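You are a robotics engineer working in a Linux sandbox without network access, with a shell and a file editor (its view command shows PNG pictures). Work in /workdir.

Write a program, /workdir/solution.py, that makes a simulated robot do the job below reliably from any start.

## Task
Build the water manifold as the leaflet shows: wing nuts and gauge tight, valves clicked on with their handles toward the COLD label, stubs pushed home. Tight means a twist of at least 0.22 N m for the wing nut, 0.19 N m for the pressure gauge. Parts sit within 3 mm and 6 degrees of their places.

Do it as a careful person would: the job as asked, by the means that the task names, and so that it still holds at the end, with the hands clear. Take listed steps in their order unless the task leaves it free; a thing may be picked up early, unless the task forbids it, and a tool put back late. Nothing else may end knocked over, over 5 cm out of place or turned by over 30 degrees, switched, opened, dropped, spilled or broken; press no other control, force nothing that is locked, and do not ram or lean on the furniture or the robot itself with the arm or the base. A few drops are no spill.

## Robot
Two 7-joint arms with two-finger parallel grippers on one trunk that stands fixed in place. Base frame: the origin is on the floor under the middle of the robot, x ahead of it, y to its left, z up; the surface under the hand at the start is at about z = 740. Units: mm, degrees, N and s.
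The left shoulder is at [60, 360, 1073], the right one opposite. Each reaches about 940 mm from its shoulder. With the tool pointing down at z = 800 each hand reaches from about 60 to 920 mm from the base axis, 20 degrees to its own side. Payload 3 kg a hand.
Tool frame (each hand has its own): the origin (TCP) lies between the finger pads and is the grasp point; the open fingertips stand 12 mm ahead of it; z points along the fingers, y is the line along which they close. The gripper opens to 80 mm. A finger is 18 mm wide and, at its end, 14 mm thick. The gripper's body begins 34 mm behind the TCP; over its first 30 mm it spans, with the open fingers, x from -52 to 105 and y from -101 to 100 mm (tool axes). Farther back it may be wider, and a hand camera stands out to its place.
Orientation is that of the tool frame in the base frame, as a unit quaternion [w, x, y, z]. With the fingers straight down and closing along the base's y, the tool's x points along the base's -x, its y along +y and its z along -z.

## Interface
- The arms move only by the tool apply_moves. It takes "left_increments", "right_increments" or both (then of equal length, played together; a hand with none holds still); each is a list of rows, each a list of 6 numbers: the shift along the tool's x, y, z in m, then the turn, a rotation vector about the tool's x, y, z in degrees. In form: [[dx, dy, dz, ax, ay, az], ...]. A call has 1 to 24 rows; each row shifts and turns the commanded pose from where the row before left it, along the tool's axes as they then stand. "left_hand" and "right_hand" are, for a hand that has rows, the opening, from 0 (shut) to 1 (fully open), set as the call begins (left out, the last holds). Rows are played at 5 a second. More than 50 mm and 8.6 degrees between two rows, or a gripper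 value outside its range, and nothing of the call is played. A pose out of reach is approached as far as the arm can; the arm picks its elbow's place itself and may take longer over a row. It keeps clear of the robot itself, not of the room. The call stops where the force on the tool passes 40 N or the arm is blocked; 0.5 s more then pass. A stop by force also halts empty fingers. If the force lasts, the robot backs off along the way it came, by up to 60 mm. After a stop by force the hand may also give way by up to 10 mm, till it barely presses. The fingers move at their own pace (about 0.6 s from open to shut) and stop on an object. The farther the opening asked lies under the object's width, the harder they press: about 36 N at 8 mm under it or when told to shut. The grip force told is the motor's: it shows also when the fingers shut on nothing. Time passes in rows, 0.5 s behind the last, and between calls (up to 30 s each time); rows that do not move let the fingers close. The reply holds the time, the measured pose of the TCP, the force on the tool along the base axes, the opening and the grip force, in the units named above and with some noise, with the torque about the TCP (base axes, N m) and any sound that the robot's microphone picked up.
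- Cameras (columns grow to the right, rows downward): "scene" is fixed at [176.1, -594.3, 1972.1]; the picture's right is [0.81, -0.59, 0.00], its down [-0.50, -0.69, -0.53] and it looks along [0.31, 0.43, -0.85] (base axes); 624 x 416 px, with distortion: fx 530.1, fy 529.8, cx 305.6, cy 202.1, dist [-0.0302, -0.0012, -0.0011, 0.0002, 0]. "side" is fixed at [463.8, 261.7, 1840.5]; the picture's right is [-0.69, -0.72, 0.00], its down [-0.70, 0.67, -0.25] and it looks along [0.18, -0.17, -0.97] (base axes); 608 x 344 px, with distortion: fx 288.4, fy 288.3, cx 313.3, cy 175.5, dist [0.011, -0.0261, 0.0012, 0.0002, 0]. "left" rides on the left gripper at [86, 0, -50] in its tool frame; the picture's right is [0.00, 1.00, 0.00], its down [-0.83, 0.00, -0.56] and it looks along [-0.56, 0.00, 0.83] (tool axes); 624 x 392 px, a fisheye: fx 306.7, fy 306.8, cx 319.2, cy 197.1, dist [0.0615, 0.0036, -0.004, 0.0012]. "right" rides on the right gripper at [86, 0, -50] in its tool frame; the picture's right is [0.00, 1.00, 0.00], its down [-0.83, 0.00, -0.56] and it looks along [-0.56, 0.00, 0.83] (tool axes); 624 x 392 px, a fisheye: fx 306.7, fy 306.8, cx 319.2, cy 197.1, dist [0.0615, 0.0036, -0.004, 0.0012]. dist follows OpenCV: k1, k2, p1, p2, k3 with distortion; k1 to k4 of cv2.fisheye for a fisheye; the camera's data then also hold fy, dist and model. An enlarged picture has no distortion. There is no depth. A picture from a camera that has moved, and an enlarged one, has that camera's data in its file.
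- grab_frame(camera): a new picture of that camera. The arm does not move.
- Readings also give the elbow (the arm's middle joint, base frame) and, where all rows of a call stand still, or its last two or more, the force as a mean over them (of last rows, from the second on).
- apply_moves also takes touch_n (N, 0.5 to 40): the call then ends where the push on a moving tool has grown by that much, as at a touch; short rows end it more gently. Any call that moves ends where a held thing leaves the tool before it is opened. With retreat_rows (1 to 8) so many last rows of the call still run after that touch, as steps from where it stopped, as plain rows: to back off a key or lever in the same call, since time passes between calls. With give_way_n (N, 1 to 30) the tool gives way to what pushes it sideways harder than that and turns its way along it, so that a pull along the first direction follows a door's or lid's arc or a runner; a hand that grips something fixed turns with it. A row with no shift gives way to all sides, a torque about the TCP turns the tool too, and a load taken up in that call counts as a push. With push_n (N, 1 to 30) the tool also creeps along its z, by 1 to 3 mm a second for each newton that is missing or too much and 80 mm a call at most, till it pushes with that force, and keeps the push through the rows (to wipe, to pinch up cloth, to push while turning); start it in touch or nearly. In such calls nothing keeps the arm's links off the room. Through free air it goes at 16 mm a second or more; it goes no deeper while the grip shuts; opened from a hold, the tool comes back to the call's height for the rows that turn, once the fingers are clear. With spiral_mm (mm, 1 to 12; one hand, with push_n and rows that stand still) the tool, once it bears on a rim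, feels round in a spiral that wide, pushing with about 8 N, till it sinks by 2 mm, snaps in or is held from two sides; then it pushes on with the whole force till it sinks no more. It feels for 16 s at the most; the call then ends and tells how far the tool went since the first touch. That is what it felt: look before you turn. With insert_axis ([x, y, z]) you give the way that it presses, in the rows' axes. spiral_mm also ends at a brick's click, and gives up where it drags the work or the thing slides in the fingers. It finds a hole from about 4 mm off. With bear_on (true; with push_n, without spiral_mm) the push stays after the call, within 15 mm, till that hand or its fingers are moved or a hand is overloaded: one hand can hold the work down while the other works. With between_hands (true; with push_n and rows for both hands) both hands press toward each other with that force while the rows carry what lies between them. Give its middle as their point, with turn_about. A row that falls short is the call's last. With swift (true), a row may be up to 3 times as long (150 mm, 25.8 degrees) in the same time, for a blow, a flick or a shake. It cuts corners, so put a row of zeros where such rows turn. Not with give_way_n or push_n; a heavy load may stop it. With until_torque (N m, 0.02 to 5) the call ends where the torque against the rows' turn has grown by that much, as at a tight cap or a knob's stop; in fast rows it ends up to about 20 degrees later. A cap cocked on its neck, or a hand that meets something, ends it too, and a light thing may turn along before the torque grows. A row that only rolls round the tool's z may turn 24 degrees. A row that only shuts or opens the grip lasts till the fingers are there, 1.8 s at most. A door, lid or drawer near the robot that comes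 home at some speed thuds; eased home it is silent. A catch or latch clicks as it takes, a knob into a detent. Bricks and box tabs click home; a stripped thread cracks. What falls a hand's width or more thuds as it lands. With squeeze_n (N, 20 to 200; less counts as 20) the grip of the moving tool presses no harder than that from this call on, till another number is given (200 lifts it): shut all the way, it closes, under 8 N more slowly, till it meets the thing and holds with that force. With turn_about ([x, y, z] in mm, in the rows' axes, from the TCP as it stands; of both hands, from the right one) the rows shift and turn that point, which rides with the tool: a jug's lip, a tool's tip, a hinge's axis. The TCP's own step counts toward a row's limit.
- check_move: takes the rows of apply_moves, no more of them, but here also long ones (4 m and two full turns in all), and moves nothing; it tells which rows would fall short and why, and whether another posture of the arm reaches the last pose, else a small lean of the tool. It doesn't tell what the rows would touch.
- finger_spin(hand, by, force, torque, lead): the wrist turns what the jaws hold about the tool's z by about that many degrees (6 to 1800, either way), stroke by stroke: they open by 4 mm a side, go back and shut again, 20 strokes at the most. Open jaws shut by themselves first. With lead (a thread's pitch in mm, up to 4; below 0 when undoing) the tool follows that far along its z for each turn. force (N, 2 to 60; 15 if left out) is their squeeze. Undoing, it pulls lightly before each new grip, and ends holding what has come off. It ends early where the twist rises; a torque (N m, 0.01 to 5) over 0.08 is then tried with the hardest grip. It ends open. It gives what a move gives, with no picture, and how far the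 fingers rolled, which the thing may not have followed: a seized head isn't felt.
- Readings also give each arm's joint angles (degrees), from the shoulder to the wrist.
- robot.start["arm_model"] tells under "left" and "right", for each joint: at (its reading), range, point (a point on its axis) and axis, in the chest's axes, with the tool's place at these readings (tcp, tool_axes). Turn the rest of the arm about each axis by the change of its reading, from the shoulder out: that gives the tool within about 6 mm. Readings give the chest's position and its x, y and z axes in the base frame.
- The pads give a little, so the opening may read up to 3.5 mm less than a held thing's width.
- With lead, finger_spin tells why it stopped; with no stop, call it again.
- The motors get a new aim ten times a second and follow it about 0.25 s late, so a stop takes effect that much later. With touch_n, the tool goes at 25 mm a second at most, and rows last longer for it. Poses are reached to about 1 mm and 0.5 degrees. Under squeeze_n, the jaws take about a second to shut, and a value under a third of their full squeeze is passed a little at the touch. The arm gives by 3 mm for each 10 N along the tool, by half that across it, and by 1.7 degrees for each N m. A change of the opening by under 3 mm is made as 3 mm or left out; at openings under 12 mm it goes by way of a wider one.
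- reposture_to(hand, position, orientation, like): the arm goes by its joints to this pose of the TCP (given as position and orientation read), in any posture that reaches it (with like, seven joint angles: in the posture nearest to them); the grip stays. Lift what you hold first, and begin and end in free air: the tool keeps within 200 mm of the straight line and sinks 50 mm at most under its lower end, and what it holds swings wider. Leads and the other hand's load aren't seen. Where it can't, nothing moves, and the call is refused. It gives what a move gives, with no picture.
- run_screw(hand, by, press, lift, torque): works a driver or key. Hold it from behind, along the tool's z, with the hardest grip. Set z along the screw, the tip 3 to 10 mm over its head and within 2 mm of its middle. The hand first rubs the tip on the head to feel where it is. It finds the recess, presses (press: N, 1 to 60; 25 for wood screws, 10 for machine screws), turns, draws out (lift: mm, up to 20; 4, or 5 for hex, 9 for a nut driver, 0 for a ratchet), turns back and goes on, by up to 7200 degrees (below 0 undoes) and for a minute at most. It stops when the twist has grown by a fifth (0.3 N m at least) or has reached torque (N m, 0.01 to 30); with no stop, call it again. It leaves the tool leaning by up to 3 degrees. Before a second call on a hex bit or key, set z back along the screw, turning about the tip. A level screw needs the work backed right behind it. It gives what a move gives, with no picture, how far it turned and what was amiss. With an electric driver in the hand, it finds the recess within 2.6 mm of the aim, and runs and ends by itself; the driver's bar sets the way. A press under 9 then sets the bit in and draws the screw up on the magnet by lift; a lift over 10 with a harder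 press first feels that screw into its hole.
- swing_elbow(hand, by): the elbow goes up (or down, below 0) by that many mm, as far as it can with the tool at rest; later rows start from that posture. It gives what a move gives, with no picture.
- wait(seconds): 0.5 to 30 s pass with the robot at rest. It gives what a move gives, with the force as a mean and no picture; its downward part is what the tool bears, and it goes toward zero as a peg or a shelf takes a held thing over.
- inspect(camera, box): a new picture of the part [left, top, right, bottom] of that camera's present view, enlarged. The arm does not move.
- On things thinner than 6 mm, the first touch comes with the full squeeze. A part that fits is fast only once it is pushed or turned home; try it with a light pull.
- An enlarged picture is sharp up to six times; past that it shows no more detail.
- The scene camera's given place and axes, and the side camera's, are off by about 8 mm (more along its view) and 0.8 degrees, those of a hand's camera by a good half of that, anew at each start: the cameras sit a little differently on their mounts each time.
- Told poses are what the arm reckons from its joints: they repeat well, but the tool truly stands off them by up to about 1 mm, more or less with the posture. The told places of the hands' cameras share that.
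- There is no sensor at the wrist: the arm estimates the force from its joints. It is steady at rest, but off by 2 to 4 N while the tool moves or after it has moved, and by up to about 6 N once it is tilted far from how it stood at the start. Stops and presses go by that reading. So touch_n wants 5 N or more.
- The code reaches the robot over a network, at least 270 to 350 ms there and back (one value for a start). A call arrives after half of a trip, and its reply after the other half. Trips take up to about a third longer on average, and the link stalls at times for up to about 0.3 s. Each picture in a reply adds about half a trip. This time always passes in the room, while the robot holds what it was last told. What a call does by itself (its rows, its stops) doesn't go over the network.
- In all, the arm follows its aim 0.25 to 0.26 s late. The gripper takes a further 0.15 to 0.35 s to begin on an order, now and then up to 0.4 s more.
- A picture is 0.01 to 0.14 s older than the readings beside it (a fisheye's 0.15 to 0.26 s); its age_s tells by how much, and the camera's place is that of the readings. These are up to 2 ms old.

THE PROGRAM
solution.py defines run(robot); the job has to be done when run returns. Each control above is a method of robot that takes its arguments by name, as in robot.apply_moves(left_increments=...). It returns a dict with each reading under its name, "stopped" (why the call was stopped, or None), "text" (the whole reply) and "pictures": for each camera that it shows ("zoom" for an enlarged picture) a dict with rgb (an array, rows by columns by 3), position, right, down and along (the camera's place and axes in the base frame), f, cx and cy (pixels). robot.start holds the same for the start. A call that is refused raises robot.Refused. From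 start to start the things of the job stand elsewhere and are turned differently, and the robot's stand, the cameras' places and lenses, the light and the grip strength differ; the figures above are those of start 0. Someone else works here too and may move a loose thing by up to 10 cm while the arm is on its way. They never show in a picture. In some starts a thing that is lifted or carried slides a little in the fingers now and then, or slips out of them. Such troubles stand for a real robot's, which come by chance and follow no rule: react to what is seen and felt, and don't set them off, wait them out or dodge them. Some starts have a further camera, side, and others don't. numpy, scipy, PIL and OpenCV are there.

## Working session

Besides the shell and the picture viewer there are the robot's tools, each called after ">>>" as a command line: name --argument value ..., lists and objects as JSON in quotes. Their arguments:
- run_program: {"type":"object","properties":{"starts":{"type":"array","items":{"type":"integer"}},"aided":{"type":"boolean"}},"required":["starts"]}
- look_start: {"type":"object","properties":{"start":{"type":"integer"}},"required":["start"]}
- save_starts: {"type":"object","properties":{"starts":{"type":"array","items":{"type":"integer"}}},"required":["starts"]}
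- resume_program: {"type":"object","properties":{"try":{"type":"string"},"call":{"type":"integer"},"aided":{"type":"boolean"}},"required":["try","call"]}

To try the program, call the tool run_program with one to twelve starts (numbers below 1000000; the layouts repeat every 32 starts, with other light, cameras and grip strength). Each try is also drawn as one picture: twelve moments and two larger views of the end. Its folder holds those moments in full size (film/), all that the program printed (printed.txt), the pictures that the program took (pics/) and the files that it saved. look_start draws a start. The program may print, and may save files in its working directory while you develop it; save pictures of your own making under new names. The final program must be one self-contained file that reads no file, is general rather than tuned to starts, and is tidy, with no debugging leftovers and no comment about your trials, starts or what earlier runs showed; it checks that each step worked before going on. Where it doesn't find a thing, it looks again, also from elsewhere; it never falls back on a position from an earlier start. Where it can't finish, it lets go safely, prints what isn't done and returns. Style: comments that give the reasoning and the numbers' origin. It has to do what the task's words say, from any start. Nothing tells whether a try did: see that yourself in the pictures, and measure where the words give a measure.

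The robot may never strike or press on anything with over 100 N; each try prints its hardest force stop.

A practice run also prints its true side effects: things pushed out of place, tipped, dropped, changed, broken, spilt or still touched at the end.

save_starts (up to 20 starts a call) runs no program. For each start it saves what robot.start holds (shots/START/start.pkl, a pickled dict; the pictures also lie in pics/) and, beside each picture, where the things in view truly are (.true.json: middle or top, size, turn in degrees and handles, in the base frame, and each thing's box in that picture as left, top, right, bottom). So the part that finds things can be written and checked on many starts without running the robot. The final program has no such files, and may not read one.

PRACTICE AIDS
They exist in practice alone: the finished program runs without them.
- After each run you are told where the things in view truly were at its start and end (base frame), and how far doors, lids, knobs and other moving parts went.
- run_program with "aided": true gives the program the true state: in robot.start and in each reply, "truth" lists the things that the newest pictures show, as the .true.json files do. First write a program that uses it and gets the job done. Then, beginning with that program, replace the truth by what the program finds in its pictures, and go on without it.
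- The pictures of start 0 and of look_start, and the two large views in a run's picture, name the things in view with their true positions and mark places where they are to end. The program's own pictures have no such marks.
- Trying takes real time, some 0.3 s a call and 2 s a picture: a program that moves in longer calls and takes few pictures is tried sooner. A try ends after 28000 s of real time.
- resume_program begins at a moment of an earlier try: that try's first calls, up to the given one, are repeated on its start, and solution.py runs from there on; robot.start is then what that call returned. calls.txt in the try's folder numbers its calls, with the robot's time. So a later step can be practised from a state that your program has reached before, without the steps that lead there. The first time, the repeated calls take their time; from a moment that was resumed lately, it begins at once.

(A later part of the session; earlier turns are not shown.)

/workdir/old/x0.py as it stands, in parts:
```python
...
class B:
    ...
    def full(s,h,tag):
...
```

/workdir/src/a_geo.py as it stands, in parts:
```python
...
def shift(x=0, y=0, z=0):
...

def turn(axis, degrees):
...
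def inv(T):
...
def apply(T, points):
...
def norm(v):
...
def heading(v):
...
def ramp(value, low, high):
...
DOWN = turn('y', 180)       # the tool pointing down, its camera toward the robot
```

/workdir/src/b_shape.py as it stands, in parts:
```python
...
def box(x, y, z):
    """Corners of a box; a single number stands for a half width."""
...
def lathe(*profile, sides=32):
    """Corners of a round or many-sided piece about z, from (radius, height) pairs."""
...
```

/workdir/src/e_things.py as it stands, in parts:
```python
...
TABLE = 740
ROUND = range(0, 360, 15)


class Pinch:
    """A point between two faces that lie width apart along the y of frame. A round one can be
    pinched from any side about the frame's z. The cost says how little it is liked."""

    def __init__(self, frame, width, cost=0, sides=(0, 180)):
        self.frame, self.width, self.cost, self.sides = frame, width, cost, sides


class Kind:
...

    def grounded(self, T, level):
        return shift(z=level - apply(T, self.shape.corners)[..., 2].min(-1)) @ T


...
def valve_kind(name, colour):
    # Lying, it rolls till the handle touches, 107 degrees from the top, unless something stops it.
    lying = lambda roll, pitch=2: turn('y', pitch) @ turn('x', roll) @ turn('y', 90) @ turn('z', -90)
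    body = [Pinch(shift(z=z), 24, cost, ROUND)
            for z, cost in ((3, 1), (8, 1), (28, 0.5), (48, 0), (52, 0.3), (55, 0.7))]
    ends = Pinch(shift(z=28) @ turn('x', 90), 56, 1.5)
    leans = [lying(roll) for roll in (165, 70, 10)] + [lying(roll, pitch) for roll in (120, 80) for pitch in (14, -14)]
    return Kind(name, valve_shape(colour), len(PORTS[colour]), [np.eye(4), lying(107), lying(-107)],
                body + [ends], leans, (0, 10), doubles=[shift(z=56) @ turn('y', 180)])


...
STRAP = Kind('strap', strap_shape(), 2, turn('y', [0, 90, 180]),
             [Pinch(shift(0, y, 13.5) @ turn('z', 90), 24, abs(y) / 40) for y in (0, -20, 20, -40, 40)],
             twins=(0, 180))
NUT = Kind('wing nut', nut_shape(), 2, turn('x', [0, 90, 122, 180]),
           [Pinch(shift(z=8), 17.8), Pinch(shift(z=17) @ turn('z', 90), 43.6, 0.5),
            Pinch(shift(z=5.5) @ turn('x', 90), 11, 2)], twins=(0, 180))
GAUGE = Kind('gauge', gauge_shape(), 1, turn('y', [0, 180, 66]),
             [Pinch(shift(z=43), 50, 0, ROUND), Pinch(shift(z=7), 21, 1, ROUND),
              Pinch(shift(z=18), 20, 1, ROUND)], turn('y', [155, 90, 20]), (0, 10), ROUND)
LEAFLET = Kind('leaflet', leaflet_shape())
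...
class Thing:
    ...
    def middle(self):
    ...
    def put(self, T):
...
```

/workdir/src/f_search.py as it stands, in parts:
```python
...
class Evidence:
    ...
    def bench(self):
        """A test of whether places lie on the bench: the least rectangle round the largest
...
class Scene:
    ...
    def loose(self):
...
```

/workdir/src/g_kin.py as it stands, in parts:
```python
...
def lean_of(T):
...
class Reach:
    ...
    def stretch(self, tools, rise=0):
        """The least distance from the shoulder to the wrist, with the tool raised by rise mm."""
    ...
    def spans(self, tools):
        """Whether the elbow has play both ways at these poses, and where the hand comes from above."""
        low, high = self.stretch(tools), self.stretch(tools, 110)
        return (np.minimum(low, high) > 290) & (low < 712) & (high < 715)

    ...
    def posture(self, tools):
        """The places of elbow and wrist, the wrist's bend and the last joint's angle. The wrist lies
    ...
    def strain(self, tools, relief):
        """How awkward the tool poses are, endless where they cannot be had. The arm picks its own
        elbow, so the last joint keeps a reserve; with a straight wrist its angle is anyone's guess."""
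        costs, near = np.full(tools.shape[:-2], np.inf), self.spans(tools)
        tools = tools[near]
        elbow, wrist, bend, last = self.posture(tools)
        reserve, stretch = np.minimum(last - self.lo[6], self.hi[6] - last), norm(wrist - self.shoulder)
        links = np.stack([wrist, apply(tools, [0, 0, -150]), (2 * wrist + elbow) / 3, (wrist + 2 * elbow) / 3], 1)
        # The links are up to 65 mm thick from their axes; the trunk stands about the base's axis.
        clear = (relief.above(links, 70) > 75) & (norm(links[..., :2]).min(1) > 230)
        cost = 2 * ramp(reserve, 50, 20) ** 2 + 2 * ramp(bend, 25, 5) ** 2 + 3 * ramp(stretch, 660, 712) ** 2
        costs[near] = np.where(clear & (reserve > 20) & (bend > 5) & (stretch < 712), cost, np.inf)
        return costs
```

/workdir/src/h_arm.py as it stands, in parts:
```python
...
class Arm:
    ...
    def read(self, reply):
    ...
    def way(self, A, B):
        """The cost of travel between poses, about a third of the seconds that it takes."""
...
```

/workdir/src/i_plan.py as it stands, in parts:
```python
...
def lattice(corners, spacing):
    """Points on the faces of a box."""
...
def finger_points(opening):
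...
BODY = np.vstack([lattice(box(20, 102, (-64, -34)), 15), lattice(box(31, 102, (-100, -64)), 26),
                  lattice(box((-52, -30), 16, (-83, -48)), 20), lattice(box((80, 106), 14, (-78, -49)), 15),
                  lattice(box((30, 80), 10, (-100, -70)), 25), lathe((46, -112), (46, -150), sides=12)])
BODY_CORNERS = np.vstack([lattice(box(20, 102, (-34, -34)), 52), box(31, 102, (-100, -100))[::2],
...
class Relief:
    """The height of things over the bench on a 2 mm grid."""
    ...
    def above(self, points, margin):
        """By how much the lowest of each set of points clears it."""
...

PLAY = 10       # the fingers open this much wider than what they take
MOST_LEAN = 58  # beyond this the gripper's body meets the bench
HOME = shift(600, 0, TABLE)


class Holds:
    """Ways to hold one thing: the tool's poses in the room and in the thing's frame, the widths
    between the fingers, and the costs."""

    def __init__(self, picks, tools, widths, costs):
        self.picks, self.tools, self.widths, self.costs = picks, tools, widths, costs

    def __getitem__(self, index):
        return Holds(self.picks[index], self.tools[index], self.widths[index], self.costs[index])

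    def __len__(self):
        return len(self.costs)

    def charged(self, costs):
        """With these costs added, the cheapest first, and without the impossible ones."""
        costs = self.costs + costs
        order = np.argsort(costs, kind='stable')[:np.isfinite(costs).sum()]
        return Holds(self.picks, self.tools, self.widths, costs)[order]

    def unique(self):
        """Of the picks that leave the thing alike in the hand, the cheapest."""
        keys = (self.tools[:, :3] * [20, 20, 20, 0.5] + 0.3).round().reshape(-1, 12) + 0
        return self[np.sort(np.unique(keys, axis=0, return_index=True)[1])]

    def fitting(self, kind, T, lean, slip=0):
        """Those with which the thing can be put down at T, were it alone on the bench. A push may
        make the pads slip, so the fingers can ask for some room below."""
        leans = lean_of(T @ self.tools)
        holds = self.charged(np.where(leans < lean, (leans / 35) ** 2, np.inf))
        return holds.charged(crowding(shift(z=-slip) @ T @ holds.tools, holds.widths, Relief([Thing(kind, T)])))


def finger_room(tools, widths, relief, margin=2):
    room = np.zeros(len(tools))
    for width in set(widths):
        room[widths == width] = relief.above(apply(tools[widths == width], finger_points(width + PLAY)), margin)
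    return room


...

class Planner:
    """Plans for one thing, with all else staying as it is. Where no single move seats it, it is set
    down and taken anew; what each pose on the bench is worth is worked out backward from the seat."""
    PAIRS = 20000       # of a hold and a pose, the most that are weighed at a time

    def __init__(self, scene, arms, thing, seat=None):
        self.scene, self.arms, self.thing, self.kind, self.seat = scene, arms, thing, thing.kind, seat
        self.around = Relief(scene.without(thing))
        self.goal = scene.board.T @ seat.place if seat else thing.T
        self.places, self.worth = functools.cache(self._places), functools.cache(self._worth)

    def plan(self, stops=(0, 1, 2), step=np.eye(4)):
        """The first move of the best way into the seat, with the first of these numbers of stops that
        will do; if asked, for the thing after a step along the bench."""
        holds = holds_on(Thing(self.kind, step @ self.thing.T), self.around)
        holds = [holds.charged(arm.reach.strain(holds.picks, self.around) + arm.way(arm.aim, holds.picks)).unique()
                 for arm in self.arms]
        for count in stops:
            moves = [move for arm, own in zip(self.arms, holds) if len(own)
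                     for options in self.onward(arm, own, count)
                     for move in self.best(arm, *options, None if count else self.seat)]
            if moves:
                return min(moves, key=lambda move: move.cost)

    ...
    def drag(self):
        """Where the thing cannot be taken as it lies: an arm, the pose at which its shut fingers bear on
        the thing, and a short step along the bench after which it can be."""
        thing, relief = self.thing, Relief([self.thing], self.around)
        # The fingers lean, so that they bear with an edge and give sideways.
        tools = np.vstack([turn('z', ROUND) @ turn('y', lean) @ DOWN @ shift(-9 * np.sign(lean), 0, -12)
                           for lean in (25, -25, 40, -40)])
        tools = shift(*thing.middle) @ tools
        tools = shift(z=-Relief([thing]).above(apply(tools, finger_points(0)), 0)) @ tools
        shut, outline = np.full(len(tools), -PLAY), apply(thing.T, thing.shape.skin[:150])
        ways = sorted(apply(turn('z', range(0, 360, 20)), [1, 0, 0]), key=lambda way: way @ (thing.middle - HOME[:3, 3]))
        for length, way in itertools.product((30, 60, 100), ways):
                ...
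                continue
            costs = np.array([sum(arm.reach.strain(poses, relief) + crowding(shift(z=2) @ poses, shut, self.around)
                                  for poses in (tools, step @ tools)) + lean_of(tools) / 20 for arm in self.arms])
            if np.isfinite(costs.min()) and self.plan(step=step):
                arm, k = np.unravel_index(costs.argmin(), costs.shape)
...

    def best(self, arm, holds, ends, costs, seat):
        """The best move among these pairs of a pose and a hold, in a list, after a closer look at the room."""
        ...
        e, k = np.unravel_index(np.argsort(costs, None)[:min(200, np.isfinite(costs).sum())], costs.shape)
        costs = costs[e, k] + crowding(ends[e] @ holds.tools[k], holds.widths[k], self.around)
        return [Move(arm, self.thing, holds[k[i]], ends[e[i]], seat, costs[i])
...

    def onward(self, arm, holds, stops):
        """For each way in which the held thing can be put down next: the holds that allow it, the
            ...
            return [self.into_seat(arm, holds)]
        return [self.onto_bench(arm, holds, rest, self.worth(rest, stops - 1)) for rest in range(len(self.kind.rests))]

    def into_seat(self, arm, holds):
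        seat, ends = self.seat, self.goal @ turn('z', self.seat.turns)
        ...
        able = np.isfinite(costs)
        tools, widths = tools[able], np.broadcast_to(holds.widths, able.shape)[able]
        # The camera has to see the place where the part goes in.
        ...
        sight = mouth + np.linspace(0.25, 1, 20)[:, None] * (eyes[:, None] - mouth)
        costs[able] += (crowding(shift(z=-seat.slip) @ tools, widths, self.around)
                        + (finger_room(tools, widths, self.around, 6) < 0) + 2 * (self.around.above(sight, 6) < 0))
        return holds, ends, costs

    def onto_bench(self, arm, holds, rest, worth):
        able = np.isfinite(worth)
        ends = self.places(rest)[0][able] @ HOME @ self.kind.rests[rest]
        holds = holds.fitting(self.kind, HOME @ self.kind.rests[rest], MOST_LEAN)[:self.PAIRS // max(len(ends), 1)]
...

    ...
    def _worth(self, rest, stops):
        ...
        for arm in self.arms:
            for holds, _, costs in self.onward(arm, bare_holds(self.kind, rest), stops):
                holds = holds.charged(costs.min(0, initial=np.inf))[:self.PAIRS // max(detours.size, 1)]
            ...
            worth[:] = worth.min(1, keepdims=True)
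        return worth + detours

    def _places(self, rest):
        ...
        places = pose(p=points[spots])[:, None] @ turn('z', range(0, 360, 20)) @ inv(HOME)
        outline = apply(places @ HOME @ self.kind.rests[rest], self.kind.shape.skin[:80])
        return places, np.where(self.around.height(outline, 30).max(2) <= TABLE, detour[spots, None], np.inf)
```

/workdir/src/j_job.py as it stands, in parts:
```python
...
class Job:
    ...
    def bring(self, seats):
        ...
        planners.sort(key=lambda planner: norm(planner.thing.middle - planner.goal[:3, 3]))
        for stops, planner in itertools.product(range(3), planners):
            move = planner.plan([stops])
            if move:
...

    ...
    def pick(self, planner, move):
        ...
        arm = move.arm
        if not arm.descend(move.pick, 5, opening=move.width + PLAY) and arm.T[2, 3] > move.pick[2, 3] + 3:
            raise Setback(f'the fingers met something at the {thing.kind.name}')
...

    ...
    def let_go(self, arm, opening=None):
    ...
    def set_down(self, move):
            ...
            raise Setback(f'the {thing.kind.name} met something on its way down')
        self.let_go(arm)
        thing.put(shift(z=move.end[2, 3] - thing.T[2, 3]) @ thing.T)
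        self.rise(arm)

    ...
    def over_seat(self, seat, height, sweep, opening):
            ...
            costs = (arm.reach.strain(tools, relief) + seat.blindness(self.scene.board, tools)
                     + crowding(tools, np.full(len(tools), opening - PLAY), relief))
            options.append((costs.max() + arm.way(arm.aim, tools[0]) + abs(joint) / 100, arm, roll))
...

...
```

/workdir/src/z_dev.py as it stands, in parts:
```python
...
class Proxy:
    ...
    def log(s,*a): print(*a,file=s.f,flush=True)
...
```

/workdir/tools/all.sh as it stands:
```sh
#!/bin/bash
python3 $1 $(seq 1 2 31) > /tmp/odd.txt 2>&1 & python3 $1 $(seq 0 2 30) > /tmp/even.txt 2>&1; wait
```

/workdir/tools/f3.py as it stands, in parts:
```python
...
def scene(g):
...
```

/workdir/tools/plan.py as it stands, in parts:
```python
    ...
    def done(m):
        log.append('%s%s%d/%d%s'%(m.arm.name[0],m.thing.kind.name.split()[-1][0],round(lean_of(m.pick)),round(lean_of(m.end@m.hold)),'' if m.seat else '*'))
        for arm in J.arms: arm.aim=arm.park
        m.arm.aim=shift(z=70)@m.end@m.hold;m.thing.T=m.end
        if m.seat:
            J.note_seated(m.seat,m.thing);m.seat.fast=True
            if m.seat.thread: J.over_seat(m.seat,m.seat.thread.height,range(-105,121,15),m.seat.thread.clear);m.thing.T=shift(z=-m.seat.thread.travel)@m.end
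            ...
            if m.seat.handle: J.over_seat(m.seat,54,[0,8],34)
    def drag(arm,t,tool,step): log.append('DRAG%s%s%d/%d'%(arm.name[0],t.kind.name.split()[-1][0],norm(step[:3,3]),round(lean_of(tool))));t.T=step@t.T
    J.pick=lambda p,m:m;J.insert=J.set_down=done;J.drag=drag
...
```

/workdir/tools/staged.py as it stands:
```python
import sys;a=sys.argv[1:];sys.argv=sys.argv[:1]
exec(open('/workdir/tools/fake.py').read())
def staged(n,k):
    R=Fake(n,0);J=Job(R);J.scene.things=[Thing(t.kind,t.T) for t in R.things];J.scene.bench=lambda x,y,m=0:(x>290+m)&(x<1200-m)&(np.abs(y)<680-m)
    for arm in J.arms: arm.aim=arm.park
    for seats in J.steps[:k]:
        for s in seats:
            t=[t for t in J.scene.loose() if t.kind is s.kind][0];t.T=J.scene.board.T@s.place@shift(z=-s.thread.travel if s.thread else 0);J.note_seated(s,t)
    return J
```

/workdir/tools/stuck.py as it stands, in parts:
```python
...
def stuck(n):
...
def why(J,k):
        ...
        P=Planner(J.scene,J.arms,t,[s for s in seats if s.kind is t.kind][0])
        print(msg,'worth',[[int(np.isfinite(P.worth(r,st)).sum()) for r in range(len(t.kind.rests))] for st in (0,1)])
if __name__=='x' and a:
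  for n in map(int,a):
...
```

View /workdir/v/a.png

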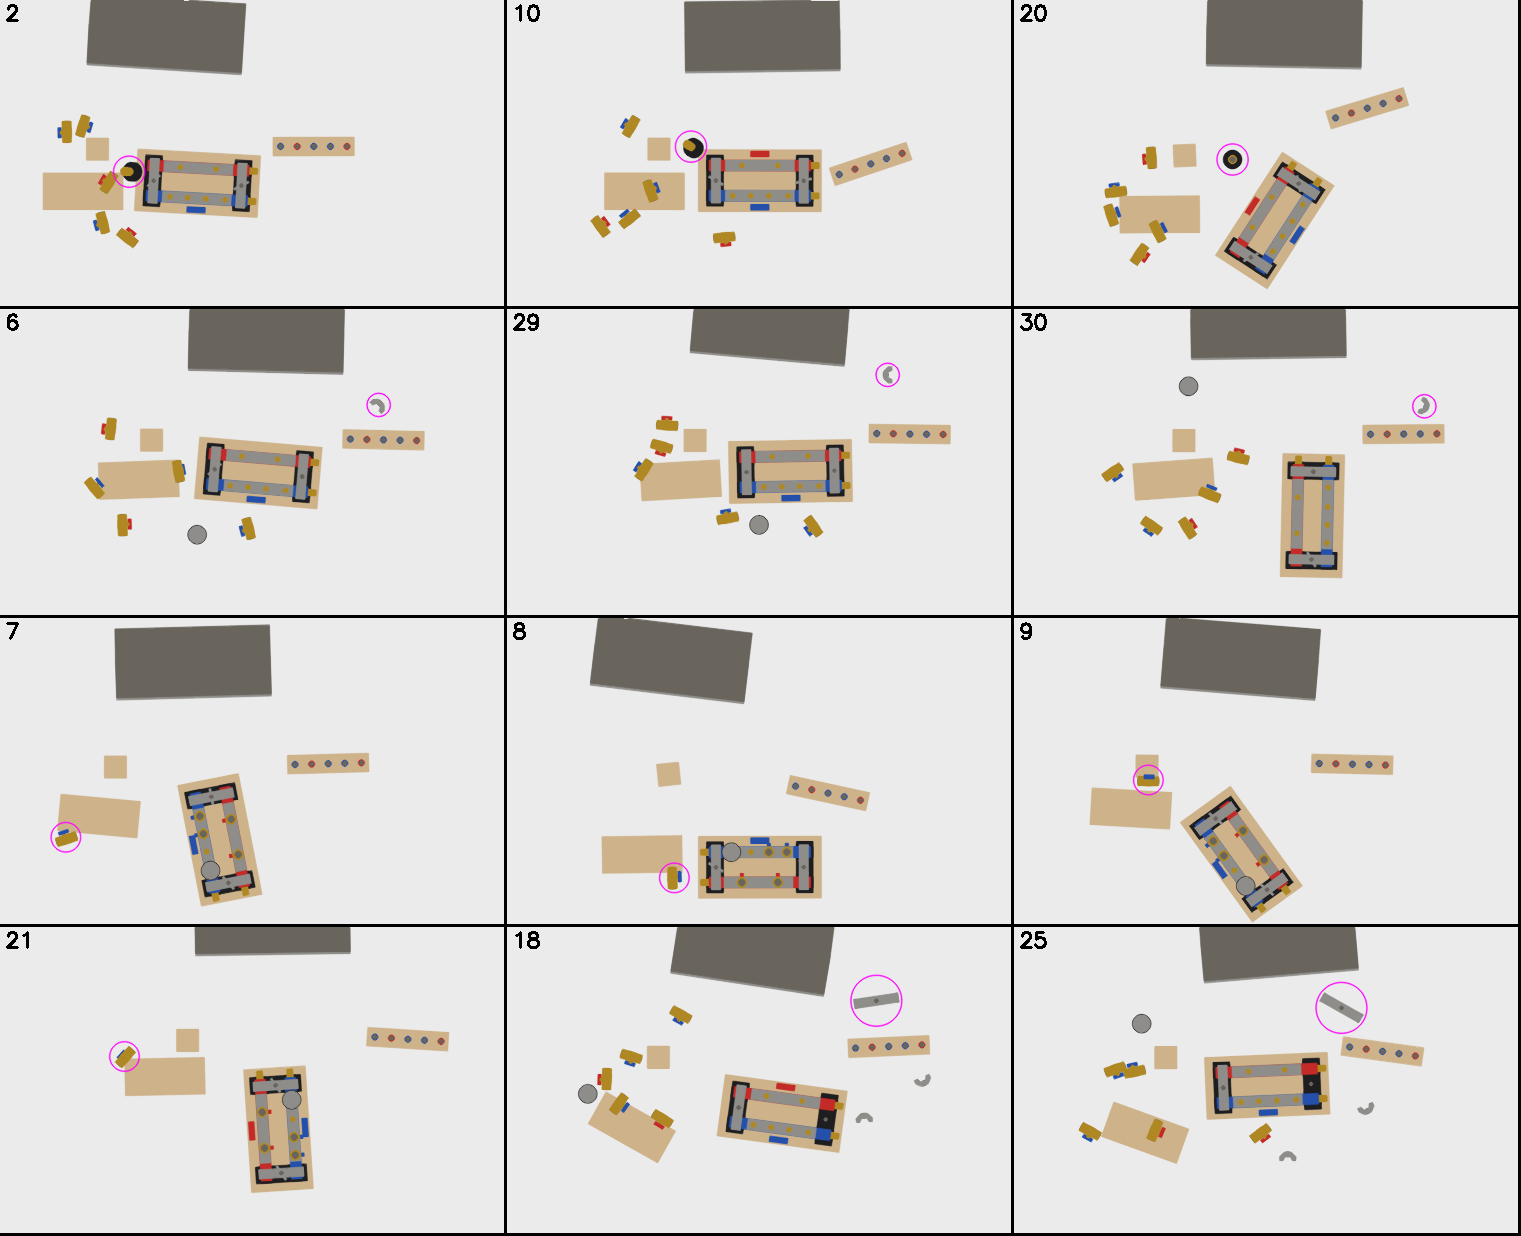

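```bash
cd /workdir; cat > tools/ed.py <<'EOF'
def sub(f,a,b,n=1):
    f='/workdir/'+f;s=open(f).read();assert a in s,(f,a);open(f,'w').write(s.replace(a,b) if n==0 else s.replace(a,b,n))
def between(f,a,b,new):
    f='/workdir/'+f;s=open(f).read();i=s.index(a);j=s.index(b,i);open(f,'w').write(s[:i]+new+s[j:])
A,B,C,D,E,F,G,H,I,J,Z=['src/%s.py'%x for x in'a_geo b_shape c_parts d_vision e_things f_search g_kin h_arm i_plan j_job z_dev'.split()]
EOF
python3 - <<'EOF'
exec(open('/workdir/tools/ed.py').read())
between(E,"class Pinch:","    def grounded(",'''PLAY = 10       # the fingers open this much wider than what they take


class Pinch:
    """A point between two faces that lie width apart along the y of frame. A round one can be
    pinched from any side about the frame's z. The cost says how little it is liked. aligns: whether
    fingers that come askew turn the thing into line as they shut."""

    def __init__(self, frame, width, cost=0, sides=(0, 180), play=PLAY, aligns=False):
        self.frame, self.width, self.cost, self.sides = frame, width, cost, sides
        self.opening, self.aligns = width + play, aligns


class Kind:
    """rests: how it lies on a level top; leans: how else it is found, propped on something;
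    lifts: how far above the bench; tips: how else it may be set down, to roll into a rest by itself.
    twins: the turns about its z after which it looks the same; doubles: the moves after which it
    nearly does."""

    def __init__(self, name, shape, count=1, rests=(np.eye(4),), pinches=(), leans=(), lifts=(0,),
                 twins=(0,), doubles=(), tips=()):
        self.name, self.shape, self.count, self.pinches, self.lifts = name, shape, count, pinches, lifts
        self.twins, self.doubles = turn('z', twins), doubles
        self.round = twins is ROUND
        self.rests, self.leans, self.tips = ([self.grounded(R @ shift(*-shape.middle), 0) for R in turns]
                                             for turns in (rests, leans, tips))
        self.puts = self.rests + self.tips

''')
sub(E,"ROUND = range(0, 360, 15)\n\n\nPLAY","ROUND = range(0, 360, 15)\nPLAY")
sub(E,"[Pinch(shift(z=z), 24, cost, ROUND)\n","[Pinch(shift(z=z), 24, cost, ROUND, aligns=True)\n")
sub(E,"""body + [ends], leans, (0, 10), doubles=[shift(z=56) @ turn('y', 180)])""",
"""body + [ends], leans, (0, 10), tips=[lying(roll) for roll in (70, -70, 25, -25, 145, -145)],
                doubles=[shift(z=56) @ turn('y', 180), *turn('z', [45, -45, 110, -110, 180])])""")
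sub(E,"""[Pinch(shift(0, y, 13.5) @ turn('z', 90), 24, abs(y) / 40) for y in (0, -20, 20, -40, 40)],
             twins""","""[Pinch(shift(0, y, 13.5) @ turn('z', 90), 24, abs(y) / 40, aligns=True)
              for y in (0, -20, 20, -40, 40)], twins""")
sub(E,"""NUT = Kind(""","""# The nut is pinched across its hub, from wing tip to wing tip, or with one finger between the wings.
NUT = Kind(""")
sub(E,"Pinch(shift(z=5.5) @ turn('x', 90), 11, 2)]","Pinch(shift(z=7) @ turn('x', 90), 14, 2, play=28, aligns=True)]")
sub(E,"turn('y', [155, 90, 20]), (0, 10), ROUND)","turn('y', [155, 90, 20]), (0, 10), ROUND,\n             tips=turn('y', [90]))")
sub(G,"(np.minimum(low, high) > 290)","(np.minimum(low, high) > 245)")
sub(G,"""        cost = 2 * ramp(reserve, 50, 20) ** 2 + 2 * ramp(bend, 25, 5) ** 2 + 3 * ramp(stretch, 660, 712) ** 2
""","""        cost = (2 * ramp(reserve, 50, 20) ** 2 + 2 * ramp(bend, 25, 5) ** 2
                + 3 * ramp(stretch, 660, 712) ** 2 + 3 * ramp(stretch, 340, 260) ** 2)
""")
sub(I,"PLAY = 10       # the fingers open this much wider than what they take\n","")
between(I,"class Holds:","    def unique(",'''class Holds:
    """Ways to hold one thing: the tool's poses in the room and in the thing's frame, the widths
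    between the fingers, how far they open for it, and the costs."""

    def __init__(self, picks, tools, widths, openings, costs):
        self.picks, self.tools, self.widths, self.openings, self.costs = picks, tools, widths, openings, costs

    def __getitem__(self, index):
        return Holds(*(values[index] for values in vars(self).values()))

    def __len__(self):
        return len(self.costs)

    def charged(self, costs):
        """With these costs added, the cheapest first, and without the impossible ones."""
        costs = self.costs + costs
        order = np.argsort(costs, kind='stable')[:np.isfinite(costs).sum()]
        return Holds(self.picks, self.tools, self.widths, self.openings, costs)[order]

''')
sub(I,"holds.tools, holds.widths, Relief([Thing(kind, T)])","holds.tools, holds.widths + PLAY,\n                                      Relief([Thing(kind, T)])")
between(I,"def finger_room(","class Planner:",'''def finger_room(tools, openings, relief, margin=2):
    room = np.zeros(len(tools))
    for opening in np.unique(openings):
        chosen = np.broadcast_to(openings == opening, room.shape)
        room[chosen] = relief.above(apply(tools[chosen], finger_points(opening)), margin)
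    return room


def crowding(tools, openings, relief):
    """The cost of poses for the lack of room about them; endless where the hand would touch."""
    body = apply(tools, BODY)
    fits = (finger_room(tools, openings, relief) > 0.9) & (relief.above(body, 6) > 3)
    return np.where(fits, 2 * ramp(relief.above(body, 16), 20, 0), np.inf)


def holds_on(thing, around, slews=(0,)):
    """The holds that a thing offers where it lies, among the things of the relief around, with the
    fingers askew by these angles."""
    kind, relief = thing.kind, Relief([thing], around)
    picks, lies, values = [np.zeros((0, 4, 4))], [np.zeros((0, 4, 4))], []
    for pinch, slew in itertools.product(kind.pinches, slews):
        frame = thing.T @ pinch.frame
        upright = abs(frame[2, 2]) > 0.97
        swing = shift(*frame[:3, 3]) @ turn('z', slew) @ shift(*-frame[:3, 3])
        if slew and (not pinch.aligns or upright and pinch.sides is ROUND):
            continue
        if pinch.sides is ROUND and not upright:
            frame = frame @ turn('z', heading(frame[2, :3]))        # so that one way to close is level
        frames = swing @ frame @ turn('z', pinch.sides)
        poses = (frames[np.abs(frames[:, 2, 1]) < 0.45, None] @ turn('y', range(0, 360, 5))).reshape(-1, 4, 4)
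        poses = poses[lean_of(poses) < MOST_LEAN]
        # Askew, the 18 mm wide fingers have to open further, and the thing may be swung against something.
        opening = min((pinch.opening + 18 * abs(np.sin(np.radians(slew)))) / np.cos(np.radians(slew)), 80)
        blocked = slew and around.above(apply(swing @ thing.T, thing.shape.skin[:200]), 0) < -4
        picks.append(poses)
        lies.append(np.broadcast_to(swing @ thing.T, poses.shape))
        values += [(pinch.width, opening, pinch.cost + abs(slew) / 25 + 3 * blocked)] * len(poses)
    picks, lies, (widths, openings, costs) = np.vstack(picks), np.vstack(lies), np.reshape(values, (-1, 3)).T
    # To clear what lies below, the hand may stay higher as long as the pads still cover the pinch.
    lift = np.maximum(2 - finger_room(picks, openings, relief), 0)
    covered = (lift * np.abs(picks[:, 2, 0]) < 6.5) & (lift * -picks[:, 2, 2] < 9)
    picks = shift(z=lift) @ picks
    holds = Holds(picks, inv(lies) @ picks, widths, openings, costs + lift / 6)[covered]
    holds = holds.charged(crowding(holds.picks, holds.openings, relief) + (lean_of(holds.picks) / 40) ** 2
                          + (finger_room(holds.picks, holds.openings, around, 6) < 0) + 8 * np.abs(holds.picks[:, 2, 1]))
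    # A thing counts as turned in any way in which it looks the same; a round one with its y across the jaws.
    if kind.round:
        holds.tools = turn('z', 90 - heading(holds.tools[:, :3, 1])) @ holds.tools
    twins = turn('z', [0, 180]) if kind.round else kind.twins
    k, twin = np.indices((len(holds), len(twins))).reshape(2, -1)
    holds = holds[k]
    holds.tools = twins[twin] @ holds.tools
    return holds


@functools.cache
def bare_holds(kind, rest):
    return holds_on(Thing(kind, HOME @ kind.puts[rest]), Relief([])).unique()


class Move:
    """One arm takes a thing at the pose pick, and brings it to end: into its seat, or else onto the bench."""

    def __init__(self, arm, thing, hold, end, seat, cost):
        self.arm, self.thing, self.end, self.seat, self.cost = arm, thing, end, seat, cost
        self.pick, self.hold, self.width, self.opening = hold.picks, hold.tools, hold.widths, hold.openings


''')
between(I,"    def plan(","    def drag(",'''    def plan(self, ways=WAYS, step=np.eye(4)):
        """The first move of the best plan, in the first of these ways that will do; if asked, for
        the thing after a step along the bench."""
        for stops, slews in ways:
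            holds, moves = holds_on(Thing(self.kind, step @ self.thing.T), self.around, slews), []
            for arm in self.arms:
                own = holds.charged(arm.reach.strain(holds.picks, self.around) + arm.way(arm.aim, holds.picks))
                for options in self.onward(arm, own.unique(), stops, self.kind.puts) if len(own) else []:
                    moves += self.best(arm, *options, None if stops else self.seat)
            if moves:
                return min(moves, key=lambda move: move.cost)

    def aside(self, arm):
        """A pose on the bench for the thing as it is held."""
        holds = Holds(arm.aim[None], arm.hold[None], *np.full((3, 1), arm.opening))
        moves = [move for rest in range(len(self.kind.puts))
                 for move in self.best(arm, *self.onto_bench(arm, holds, rest, self.places(rest)[1]), None)]
        return min(moves, key=lambda move: move.cost).end if moves else None

''')
sub(I,'''    PAIRS = 20000       # of a hold and a pose, the most that are weighed at a time
''','''    PAIRS = 20000       # of a hold and a pose, the most that are weighed at a time
    # How often it is set down, and how far askew the fingers may come at first; the surest way first.
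    WAYS = [(0, [0]), (1, [0]), (2, [0]), (1, [25, -25, 50, -50]), (2, [25, -25, 50, -50])]
''')
sub(I,"shut, outline = np.full(len(tools), -PLAY), apply(","outline = apply(")
sub(I,"@ poses, shut, self.around)","@ poses, 0, self.around)")
sub(I,"holds.widths[k], self.around)","holds.widths[k] + PLAY, self.around)")
sub(I,"def onward(self, arm, holds, stops):","def onward(self, arm, holds, stops, puts):")
sub(I,"for rest in range(len(self.kind.rests))]\n\n    def into_seat","for rest in range(len(puts))]\n\n    def into_seat")
sub(I,"tools, widths = tools[able], np.broadcast_to(holds.widths, able.shape)[able]","tools, openings = tools[able], np.broadcast_to(holds.widths + PLAY, able.shape)[able]")
sub(I,"""@ tools, widths, self.around)
                        + (finger_room(tools, widths,""","""@ tools, openings, self.around)
                        + (finger_room(tools, openings,""")
sub(I,"self.kind.rests[rest]","self.kind.puts[rest]",0)
sub(I,"bare_holds(self.kind, rest), stops):","bare_holds(self.kind, rest), stops, self.kind.rests):")
sub(I,"        return worth + detours\n","        return worth + detours + 4 * (rest >= len(self.kind.rests))\n")
sub(J,"""        for stops, planner in itertools.product(range(3), planners):
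            move = planner.plan([stops])""","""        for way, planner in itertools.product(Planner.WAYS, planners):
            move = planner.plan([way])""")
sub(J,"opening=move.width + PLAY","opening=move.opening")
sub(J,"crowding(tools, np.full(len(tools), opening - PLAY), relief)","crowding(tools, opening, relief)")
sub('tools/plan.py',"'' if m.seat else '*'))","('' if m.seat else '*')+'S'*bool(abs(m.opening-m.width-10)>.1 and abs(m.opening-m.width-28)>.1)+'V'*bool(m.width==14)+'T'*(not m.seat and any(np.allclose(m.end[2,:3],r[2,:3]) for r in m.thing.kind.tips))))")
sub('tools/plan.py',"m.thing.T=m.end\n","m.thing.T=m.end\n        if log[-1][-1]=='T': m.thing.T=m.end@inv(min(m.thing.kind.tips,key=lambda r:norm(r[2,:3]-m.end[2,:3])))@min(m.thing.kind.rests[1:],key=lambda r:norm(r[2,:3]-m.end[2,:3]))\n")
sub('tools/stuck.py',"range(len(t.kind.rests))","range(len(t.kind.puts))")
EOF
python3 tools/plan.py 2 10 20 6 29 30 > /tmp/o1.txt 2>&1 & python3 tools/plan.py 7 8 9 21 18 25 > /tmp/o2.txt 2>&1; wait; cat /tmp/o1.txt /tmp/o2.txt | cut -c1-330
```

```text
2 OK moves 30 cpu 29 worst 5.1 lm0/0 lm10/10 ls0/0 rs10/10 rn5/5* ln45/45 rn25/25* ln45/45 lg26/30*T lg46/20 lv17/17* lv47/45* lv10/10 lv3/3* lv52/40* lv0/0 rv12/12* rv42/50* rv10/10 lv17/17* lv52/40* lv5/5 lv2/2* lv42/50* lv0/0 ls10/10 ls5/5 rs0/0 rs0/0 rs0/0
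10 OK moves 30 cpu 22 worst 3.0 lm15/15 lm1/0 rs5/5 ls5/5*S ls25/25 rn50/40 rn20/20* rn45/45 lg40/20*T lg41/25 rv52/40* rv0/0 lv7/7* lv52/40* rv0/0 lv2/2* lv52/40* lv0/0 lv13/13* rv42/50* rv0/0 DRAGlv30/25 rv21/7* lv47/45* rv0/0 rs5/5 rs5/5 rs0/0 rs0/0 rs0/0
20 OK moves 30 cpu 21 worst 2.8 lm1/0 lm15/15 rs5/5 rs0/0 rn10/10* ln45/45 DRAGrn29/25 rn20/20* rn45/45 rg45/45*T rg36/30 lv42/50* rv10/10 lv11/55*T lv42/50* lv5/5 lv18/18* lv52/40* rv0/0 lv3/3* lv52/40* lv0/0 lv23/3* lv52/40* lv15/15 rs0/0 rs0/0 rs0/0 rs5/5 rs5/5
6 FAIL no way to bring the wing nut at the inlet end moves 6 cpu 6 worst 4.1 lm15/15 rm15/15 ls0/0 rs5/5 DRAGrn30/25 ln45/45
29 FAIL no way to bring the wing nut at the inlet end moves 5 cpu 4 worst 0.2 rm15/15 rm5/5 rs15/15 rs20/20 rn45/45
30 FAIL no way to bring the wing nut at the inlet end moves 6 cpu 2 worst 0.4 rm5/5 rm15/15 rs5/5 rs0/0 rn5/5* rn45/45
7 OK moves 28 cpu 23 worst 3.8 lm0/0 lm5/5 rs10/10 rs20/20* rs0/0 rn45/45 rn5/5* rn45/45 lg0/0 lv47/45* lv0/0 lv2/2* lv52/40* lv0/0 lv23/23* lv52/40* lv0/0 lv17/17* lv52/40* lv10/10 lv36/20*T lv52/40* lv15/15 rs0/0 rs0/0 rs0/0 rs5/5 rs0/0
8 OK moves 25 cpu 13 worst 2.1 lm0/0 lm10/10 rs15/15 rs0/0 rn45/45 DRAGrn29/25 rn25/25* rn45/45 lg0/0 lv42/50* lv0/0 rv40/35* rv0/0 lv36/40* lv0/0 lv52/40* lv0/0 rv14/3*S lv42/50* lv5/5 ls0/0 rs0/0 rs0/0 rs0/0 rs0/0
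9 OK moves 27 cpu 22 worst 3.9 lm1/0 rm30/30 rs5/5 rs0/0*S rs5/5 rn45/45 rn45/45 lg0/0 lv5/5*T lv52/40* lv0/0 lv52/50* lv0/0 lv17/17* lv47/45* lv0/0 lv8/8* lv52/40* lv0/0 lv8/8* lv52/40* lv5/5 rs0/0 rs0/0 rs0/0 rs0/0 rs0/0
21 OK moves 27 cpu 15 worst 2.2 rm10/10 rm35/35* rm0/0 rs10/10 rs0/0 rn0/0* rn45/45 rn30/30* rn45/45 rg0/0 lv36/40* lv5/5 lv37/55* lv15/15 lv42/50* lv5/5 lv7/7* lv52/40* rv0/0 lv6/7*T lv52/40* lv5/5 rs0/0 rs0/0 rs0/0 rs0/0 rs0/0
18 OK moves 32 cpu 27 worst 3.9 lm30/30 lm15/15 rs5/5*S rs0/0 rs20/20*S rs0/0 rn0/0* rn45/45 DRAGrn30/25 rn10/10* rn45/45 lg0/0 lv21/7* lv42/50* lv0/0 lv12/12* lv47/45* lv0/0 lv19/7* lv47/45* lv0/0 lv2/2* lv42/50* lv15/15 lv2/2* lv52/40* lv0/0 rs0/0 rs0/0 rs0/0 rs0/0 rs0/0
25 FAIL no way to bring the strap at the inlet end moves 4 cpu 1 worst 0.3 lm10/10 lm30/30* lm0/0 rs10/10
```

```bash
cd /workdir; python3 - <<'EOF'
exec(open('/workdir/tools/ed.py').read())
sub(I,"holds.tools, holds.widths + PLAY,\n                                      Relief([Thing(kind, T)])","holds.tools, holds.openings, Relief([Thing(kind, T)])")
sub(I,"holds.widths[k] + PLAY","holds.openings[k]")
sub(I,"holds.widths + PLAY","holds.openings")
sub(I,"*np.full((3, 1), arm.opening))","*np.full((3, 1), arm.opening + PLAY))")
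sub(J,"""        self.let_go(arm)
        thing.put(shift(z=move.end""","""        self.let_go(arm, move.opening)
        thing.put(shift(z=move.end""")
EOF
python3 tools/plan.py 6 29 20 8 > /tmp/o1.txt 2>&1 & python3 tools/plan.py 30 18 25 > /tmp/o2.txt 2>&1; wait; cat /tmp/o1.txt /tmp/o2.txt | cut -c1-230; python3 tools/stuck.py 25
```

```text
6 OK moves 27 cpu 23 worst 3.7 lm15/15 rm15/15 ls0/0 rs5/5 rn0/0*V ln45/45 rn5/5*V rn45/45 rg0/0 rv52/40* rv0/0 rv12/12* rv52/40* rv5/5 lv7/10*T lv52/40* rv10/10 lv2/2* lv52/40* lv0/0 lv42/35*S lv0/0 rs0/0 rs0/0 rs5/5 rs0/0 rs0/0
29 OK moves 26 cpu 18 worst 2.5 rm15/15 rm5/5 rs15/15 rs20/20 rn45/45 DRAGrn30/25 rn20/20*V rn45/45 rg0/0 lv42/50* lv0/0 lv42/50* lv0/0 lv52/40* rv0/0 rv12/12* rv52/40* rv0/0 lv12/12* lv52/40* rv15/15 rs0/0 rs0/0 rs0/0 rs0/0 rs0/0
20 OK moves 30 cpu 21 worst 2.8 lm1/0 lm15/15 rs5/5 rs0/0 rn10/10* ln45/45 DRAGrn29/25 rn20/20* rn45/45 rg45/45*T rg36/30 lv42/50* rv10/10 lv11/55*T lv42/50* lv5/5 lv18/18* lv52/40* rv0/0 lv3/3* lv52/40* lv0/0 lv23/3* lv52/40* lv1
8 OK moves 25 cpu 14 worst 1.7 lm0/0 lm10/10 rs15/15 rs0/0 rn45/45 rn40/40*SV ln0/0* ln45/45 lg0/0 lv42/50* lv0/0 rv40/35* rv0/0 lv36/40* lv0/0 lv52/40* lv0/0 lv11/23* lv52/40* lv5/5 ls0/0 rs0/0 rs0/0 rs0/0 rs0/0
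30 FAIL no way to bring the wing nut at the inlet end moves 6 cpu 2 worst 0.4 rm5/5 rm15/15 rs5/5 rs0/0 rn5/5* rn45/45
18 OK moves 31 cpu 23 worst 4.3 lm30/30 lm15/15 rs5/5*S rs0/0 rs20/20*S rs0/0 rn5/5*V ln45/45 rn0/0* rn45/45 lg0/0 lv21/7* lv52/40* lv0/0 lv12/12* lv47/45* lv0/0 lv19/7* lv47/45* lv0/0 lv2/2* lv42/50* lv15/15 lv2/2* lv52/40* lv0/0
25 FAIL no way to bring the strap at the inlet end moves 4 cpu 1 worst 0.3 lm10/10 lm30/30* lm0/0 rs10/10
25
  empty ['strap at the inlet end'] board [660.  -2.] -88
  strap at [ 877. -208.  749.] up [0. 0. 1.] holds 146/316 | l nospan min 910 | r nospan min 714 worth [[119, 0, 0], [125, 0, 0]]
```

```bash
cd /workdir; cat > /tmp/w2.py <<'EOF'
exec(open('/workdir/tools/stuck.py').read().replace("if __name__=='x' and a","if 0"))
for n in map(int,a):
    J,k=stuck(n);seat=[s for s in J.steps[k] if not s.thing][0];t=[t for t in J.scene.loose() if t.kind is seat.kind][0];P=Planner(J.scene,J.arms,t,seat);arm=J.arms[1]
    print(n,t.middle,heading(t.T[:3,0]),[ (x.kind.name,x.middle.round()) for x in J.scene.things if norm(x.middle-t.middle)<200])
    for sl in ([0],[25,-25,50,-50]):
        H=holds_on(t,P.around,sl);H0=holds_on(t,Relief([]),sl)
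        for h,w in((H,'real'),(H0,'bare')):
            if len(h):
                s=arm.reach.stretch(h.picks);e,wr,b,l=arm.reach.posture(h.picks[s<716]);print(sl,w,len(h),'stretch min %.0f'%s.min(),(s<716).sum(),np.isfinite(arm.reach.strain(h.picks,P.around)).sum(),np.c_[norm(wr-arm.reach.shoulder),b,l,lean_of(h.picks[s<716])][:5].round().tolist())
    relief=Relief([t],P.around)
    tools = np.vstack([turn('z', ROUND) @ turn('y', lean) @ DOWN @ shift(-9 * np.sign(lean), 0, -12) for lean in (25, -25, 40, -40,10,-10)])
    tools = shift(*t.middle) @ tools;tools = shift(z=-Relief([t]).above(apply(tools, finger_points(0)), 0)) @ tools
    print(np.isfinite(arm.reach.strain(tools,relief)).reshape(6,-1)*1+2*np.isfinite(crowding(shift(z=2)@tools,0,P.around)).reshape(6,-1))
EOF
python3 /tmp/w2.py 25 30
```

```text
25 [ 876.71 -208.47  748.87] 150.57719427993385 [('blue stub', array([ 756., -322.,  794.])), ('blue stub', array([ 768., -231.,  793.])), ('red stub', array([ 762., -277.,  793.])), ('strap', array([ 877., -208.,  749.])), ('rack', array([ 756., -322.,  756.]))]
[0] real 146 stretch min 714 6 0 [[715.0, 46.0, 107.0, 30.0], [715.0, 46.0, 107.0, 30.0], [715.0, 46.0, -73.0, 30.0], [715.0, 46.0, -73.0, 30.0], [718.0, 44.0, 98.0, 40.0]]
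[0] bare 316 stretch min 668 80 2 [[715.0, 51.0, 116.0, 20.0], [715.0, 51.0, 116.0, 20.0], [715.0, 51.0, -64.0, 20.0], [715.0, 51.0, -64.0, 20.0], [709.0, 45.0, 109.0, 25.0]]
[25, -25, 50, -50] real 364 stretch min 670 76 0 [[711.0, 45.0, -212.0, 15.0], [711.0, 45.0, -212.0, 15.0], [700.0, 36.0, -216.0, 20.0], [700.0, 36.0, -216.0, 20.0], [711.0, 51.0, -210.0, 10.0]]
[25, -25, 50, -50] bare 1296 stretch min 639 244 0 [[711.0, 45.0, -212.0, 15.0], [711.0, 45.0, -212.0, 15.0], [711.0, 45.0, -32.0, 15.0], [711.0, 45.0, -32.0, 15.0], [700.0, 36.0, -216.0, 20.0]]
[[2 2 2 2 0 2 2 0 0 0 0 2 2 2 2 2 0 0 0 2 2 0 2 2]
 [0 0 0 0 0 0 0 2 2 0 2 0 0 0 0 0 0 2 2 0 0 0 0 2]
 [0 0 0 0 0 0 2 2 0 1 1 0 0 0 0 0 0 1 0 2 0 0 0 0]
 [0 0 0 0 0 1 0 2 0 0 0 0 0 0 0 0 0 0 2 2 0 1 1 0]
 [2 2 2 2 2 2 2 0 0 0 2 3 3 3 2 2 2 0 0 0 2 2 2 2]
 [1 1 1 2 2 0 0 0 2 2 2 0 0 0 0 2 2 2 2 0 0 0 2 3]]
30 [ 831.03 -438.65  748.85] 162.851595647337 [('red stub', array([ 754., -335.,  794.])), ('red stub', array([ 755., -473.,  793.])), ('blue stub', array([ 754., -381.,  794.])), ('blue stub', array([ 754., -427.,  793.])), ('blue stub', array([ 753., -289.,  794.])), ('wing nut', array([ 831., -439.,  749.])), ('rack', array([ 754., -381.,  756.]))]
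[0] real 28 stretch min 679 6 0 [[712.0, 67.0, -170.0, 5.0], [712.0, 67.0, -170.0, 5.0], [695.0, 55.0, -169.0, 0.0], [695.0, 55.0, -169.0, 0.0], [679.0, 45.0, -168.0, 5.0]]
[0] bare 136 stretch min 612 92 6 [[697.0, 56.0, 102.0, 0.0], [697.0, 56.0, 102.0, 0.0], [697.0, 56.0, -78.0, 0.0], [697.0, 56.0, -78.0, 0.0], [701.0, 58.0, 106.0, 5.0]]
[25, -25, 50, -50] real 72 stretch min 680 6 0 [[712.0, 67.0, -193.0, 5.0], [712.0, 67.0, -193.0, 5.0], [695.0, 55.0, -194.0, 0.0], [695.0, 55.0, -194.0, 0.0], [680.0, 46.0, -195.0, 5.0]]
[25, -25, 50, -50] bare 272 stretch min 612 164 12 [[695.0, 55.0, -14.0, 0.0], [695.0, 55.0, -14.0, 0.0], [695.0, 55.0, -194.0, 0.0], [695.0, 55.0, -194.0, 0.0], [695.0, 55.0, 36.0, 0.0]]
[[2 2 2 2 0 0 0 0 0 0 0 0 0 0 0 0 0 0 0 0 2 2 2 2]
 [0 0 0 0 0 0 0 0 2 2 2 2 2 2 2 2 0 0 0 0 0 0 0 0]
 [2 2 2 2 0 0 1 0 0 0 0 0 0 0 0 0 0 0 0 0 2 2 2 2]
 [0 0 0 0 0 0 0 0 0 0 0 0 0 0 0 0 0 0 0 0 0 0 0 0]
 [0 0 0 0 0 1 1 1 1 1 1 1 1 0 0 0 0 1 1 1 0 0 0 0]
 [1 1 1 1 1 1 1 1 0 2 2 2 2 2 2 0 0 0 1 1 1 1 1 1]]
```

```bash
cd /workdir; python3 - <<'EOF'
exec(open('/workdir/tools/ed.py').read())
sub(G,"apply(tools, [0, 0, -150])","apply(tools, [0, 0, -self.BEHIND])")
sub(G,"(relief.above(links, 70) > 75)","(relief.above(links, 60) > 70)")
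sub(I,"lathe((46, -112), (46, -150), sides=12)])","lathe((48, -112), (50, -150), sides=12),\n                  lattice(box(86, 18, (-115, -115)), 20)])")
sub(I,"for lean in (25, -25, 40, -40)])","for lean in (25, -25, 12, -12, 40, -40)])")
sub(I," + lean_of(tools) / 20 for arm"," + np.abs(lean_of(tools) - 25) / 10\n                              for arm")
EOF
time tools/all.sh tools/plan.py; cat /tmp/even.txt /tmp/odd.txt | sort -n | awk '{s="";for(i=9;i<=NF;i++) if($i~/[STVD]/) s=s" "$i; if($2=="OK") print $1,$2,$4,$6,$8,s; else print}' | cut -c1-230
```

```text
0 OK 28 22 3.4 
1 OK 29 23 5.1 
2 OK 30 26 3.9  rn5/5*V lg26/30*T
3 OK 27 17 3.0 
4 OK 27 22 3.3  rn0/0*V
5 OK 26 20 3.0 
6 OK 48 33 3.4  rn0/0*V rn5/5*V lv7/10*T lv42/35*S
7 OK 28 21 3.5  lv36/20*T
8 OK 24 13 1.8  rn40/40*SV
9 OK 27 22 3.7  rs0/0*S lv5/5*T
10 OK 30 22 3.0  ls5/5*S rn15/15*V lg40/20*T DRAGlv30/25
11 OK 27 19 3.0 
12 OK 47 27 2.5 
13 OK 25 12 1.7 
14 OK 27 20 2.9 
15 OK 26 17 4.3 
16 OK 25 17 2.2 
17 OK 27 18 3.0  rn10/10*V
18 OK 31 25 3.9  rs5/5*S rs20/20*S rn5/5*V
19 OK 27 17 2.9  lv5/20*T
20 OK 29 22 3.2  rn15/15*SV rg45/45*T lv11/55*T
21 OK 48 24 2.3  lv6/7*T
22 OK 27 23 3.9 
23 OK 40 73 3.9 
24 OK 27 24 4.3  rn20/20*V
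25 OK 28 16 2.4  rs15/15*S
26 OK 26 20 2.9 
27 OK 49 32 2.9  rs10/10*S
28 OK 27 20 3.5  rn10/10*V
29 OK 26 19 2.5  DRAGrn30/25 rn15/15*V
30 OK 39 92 3.9  rn0/0*V
31 OK 48 31 3.1 
real	7m8.112s
user	13m20.610s
sys	0m2.649s
```

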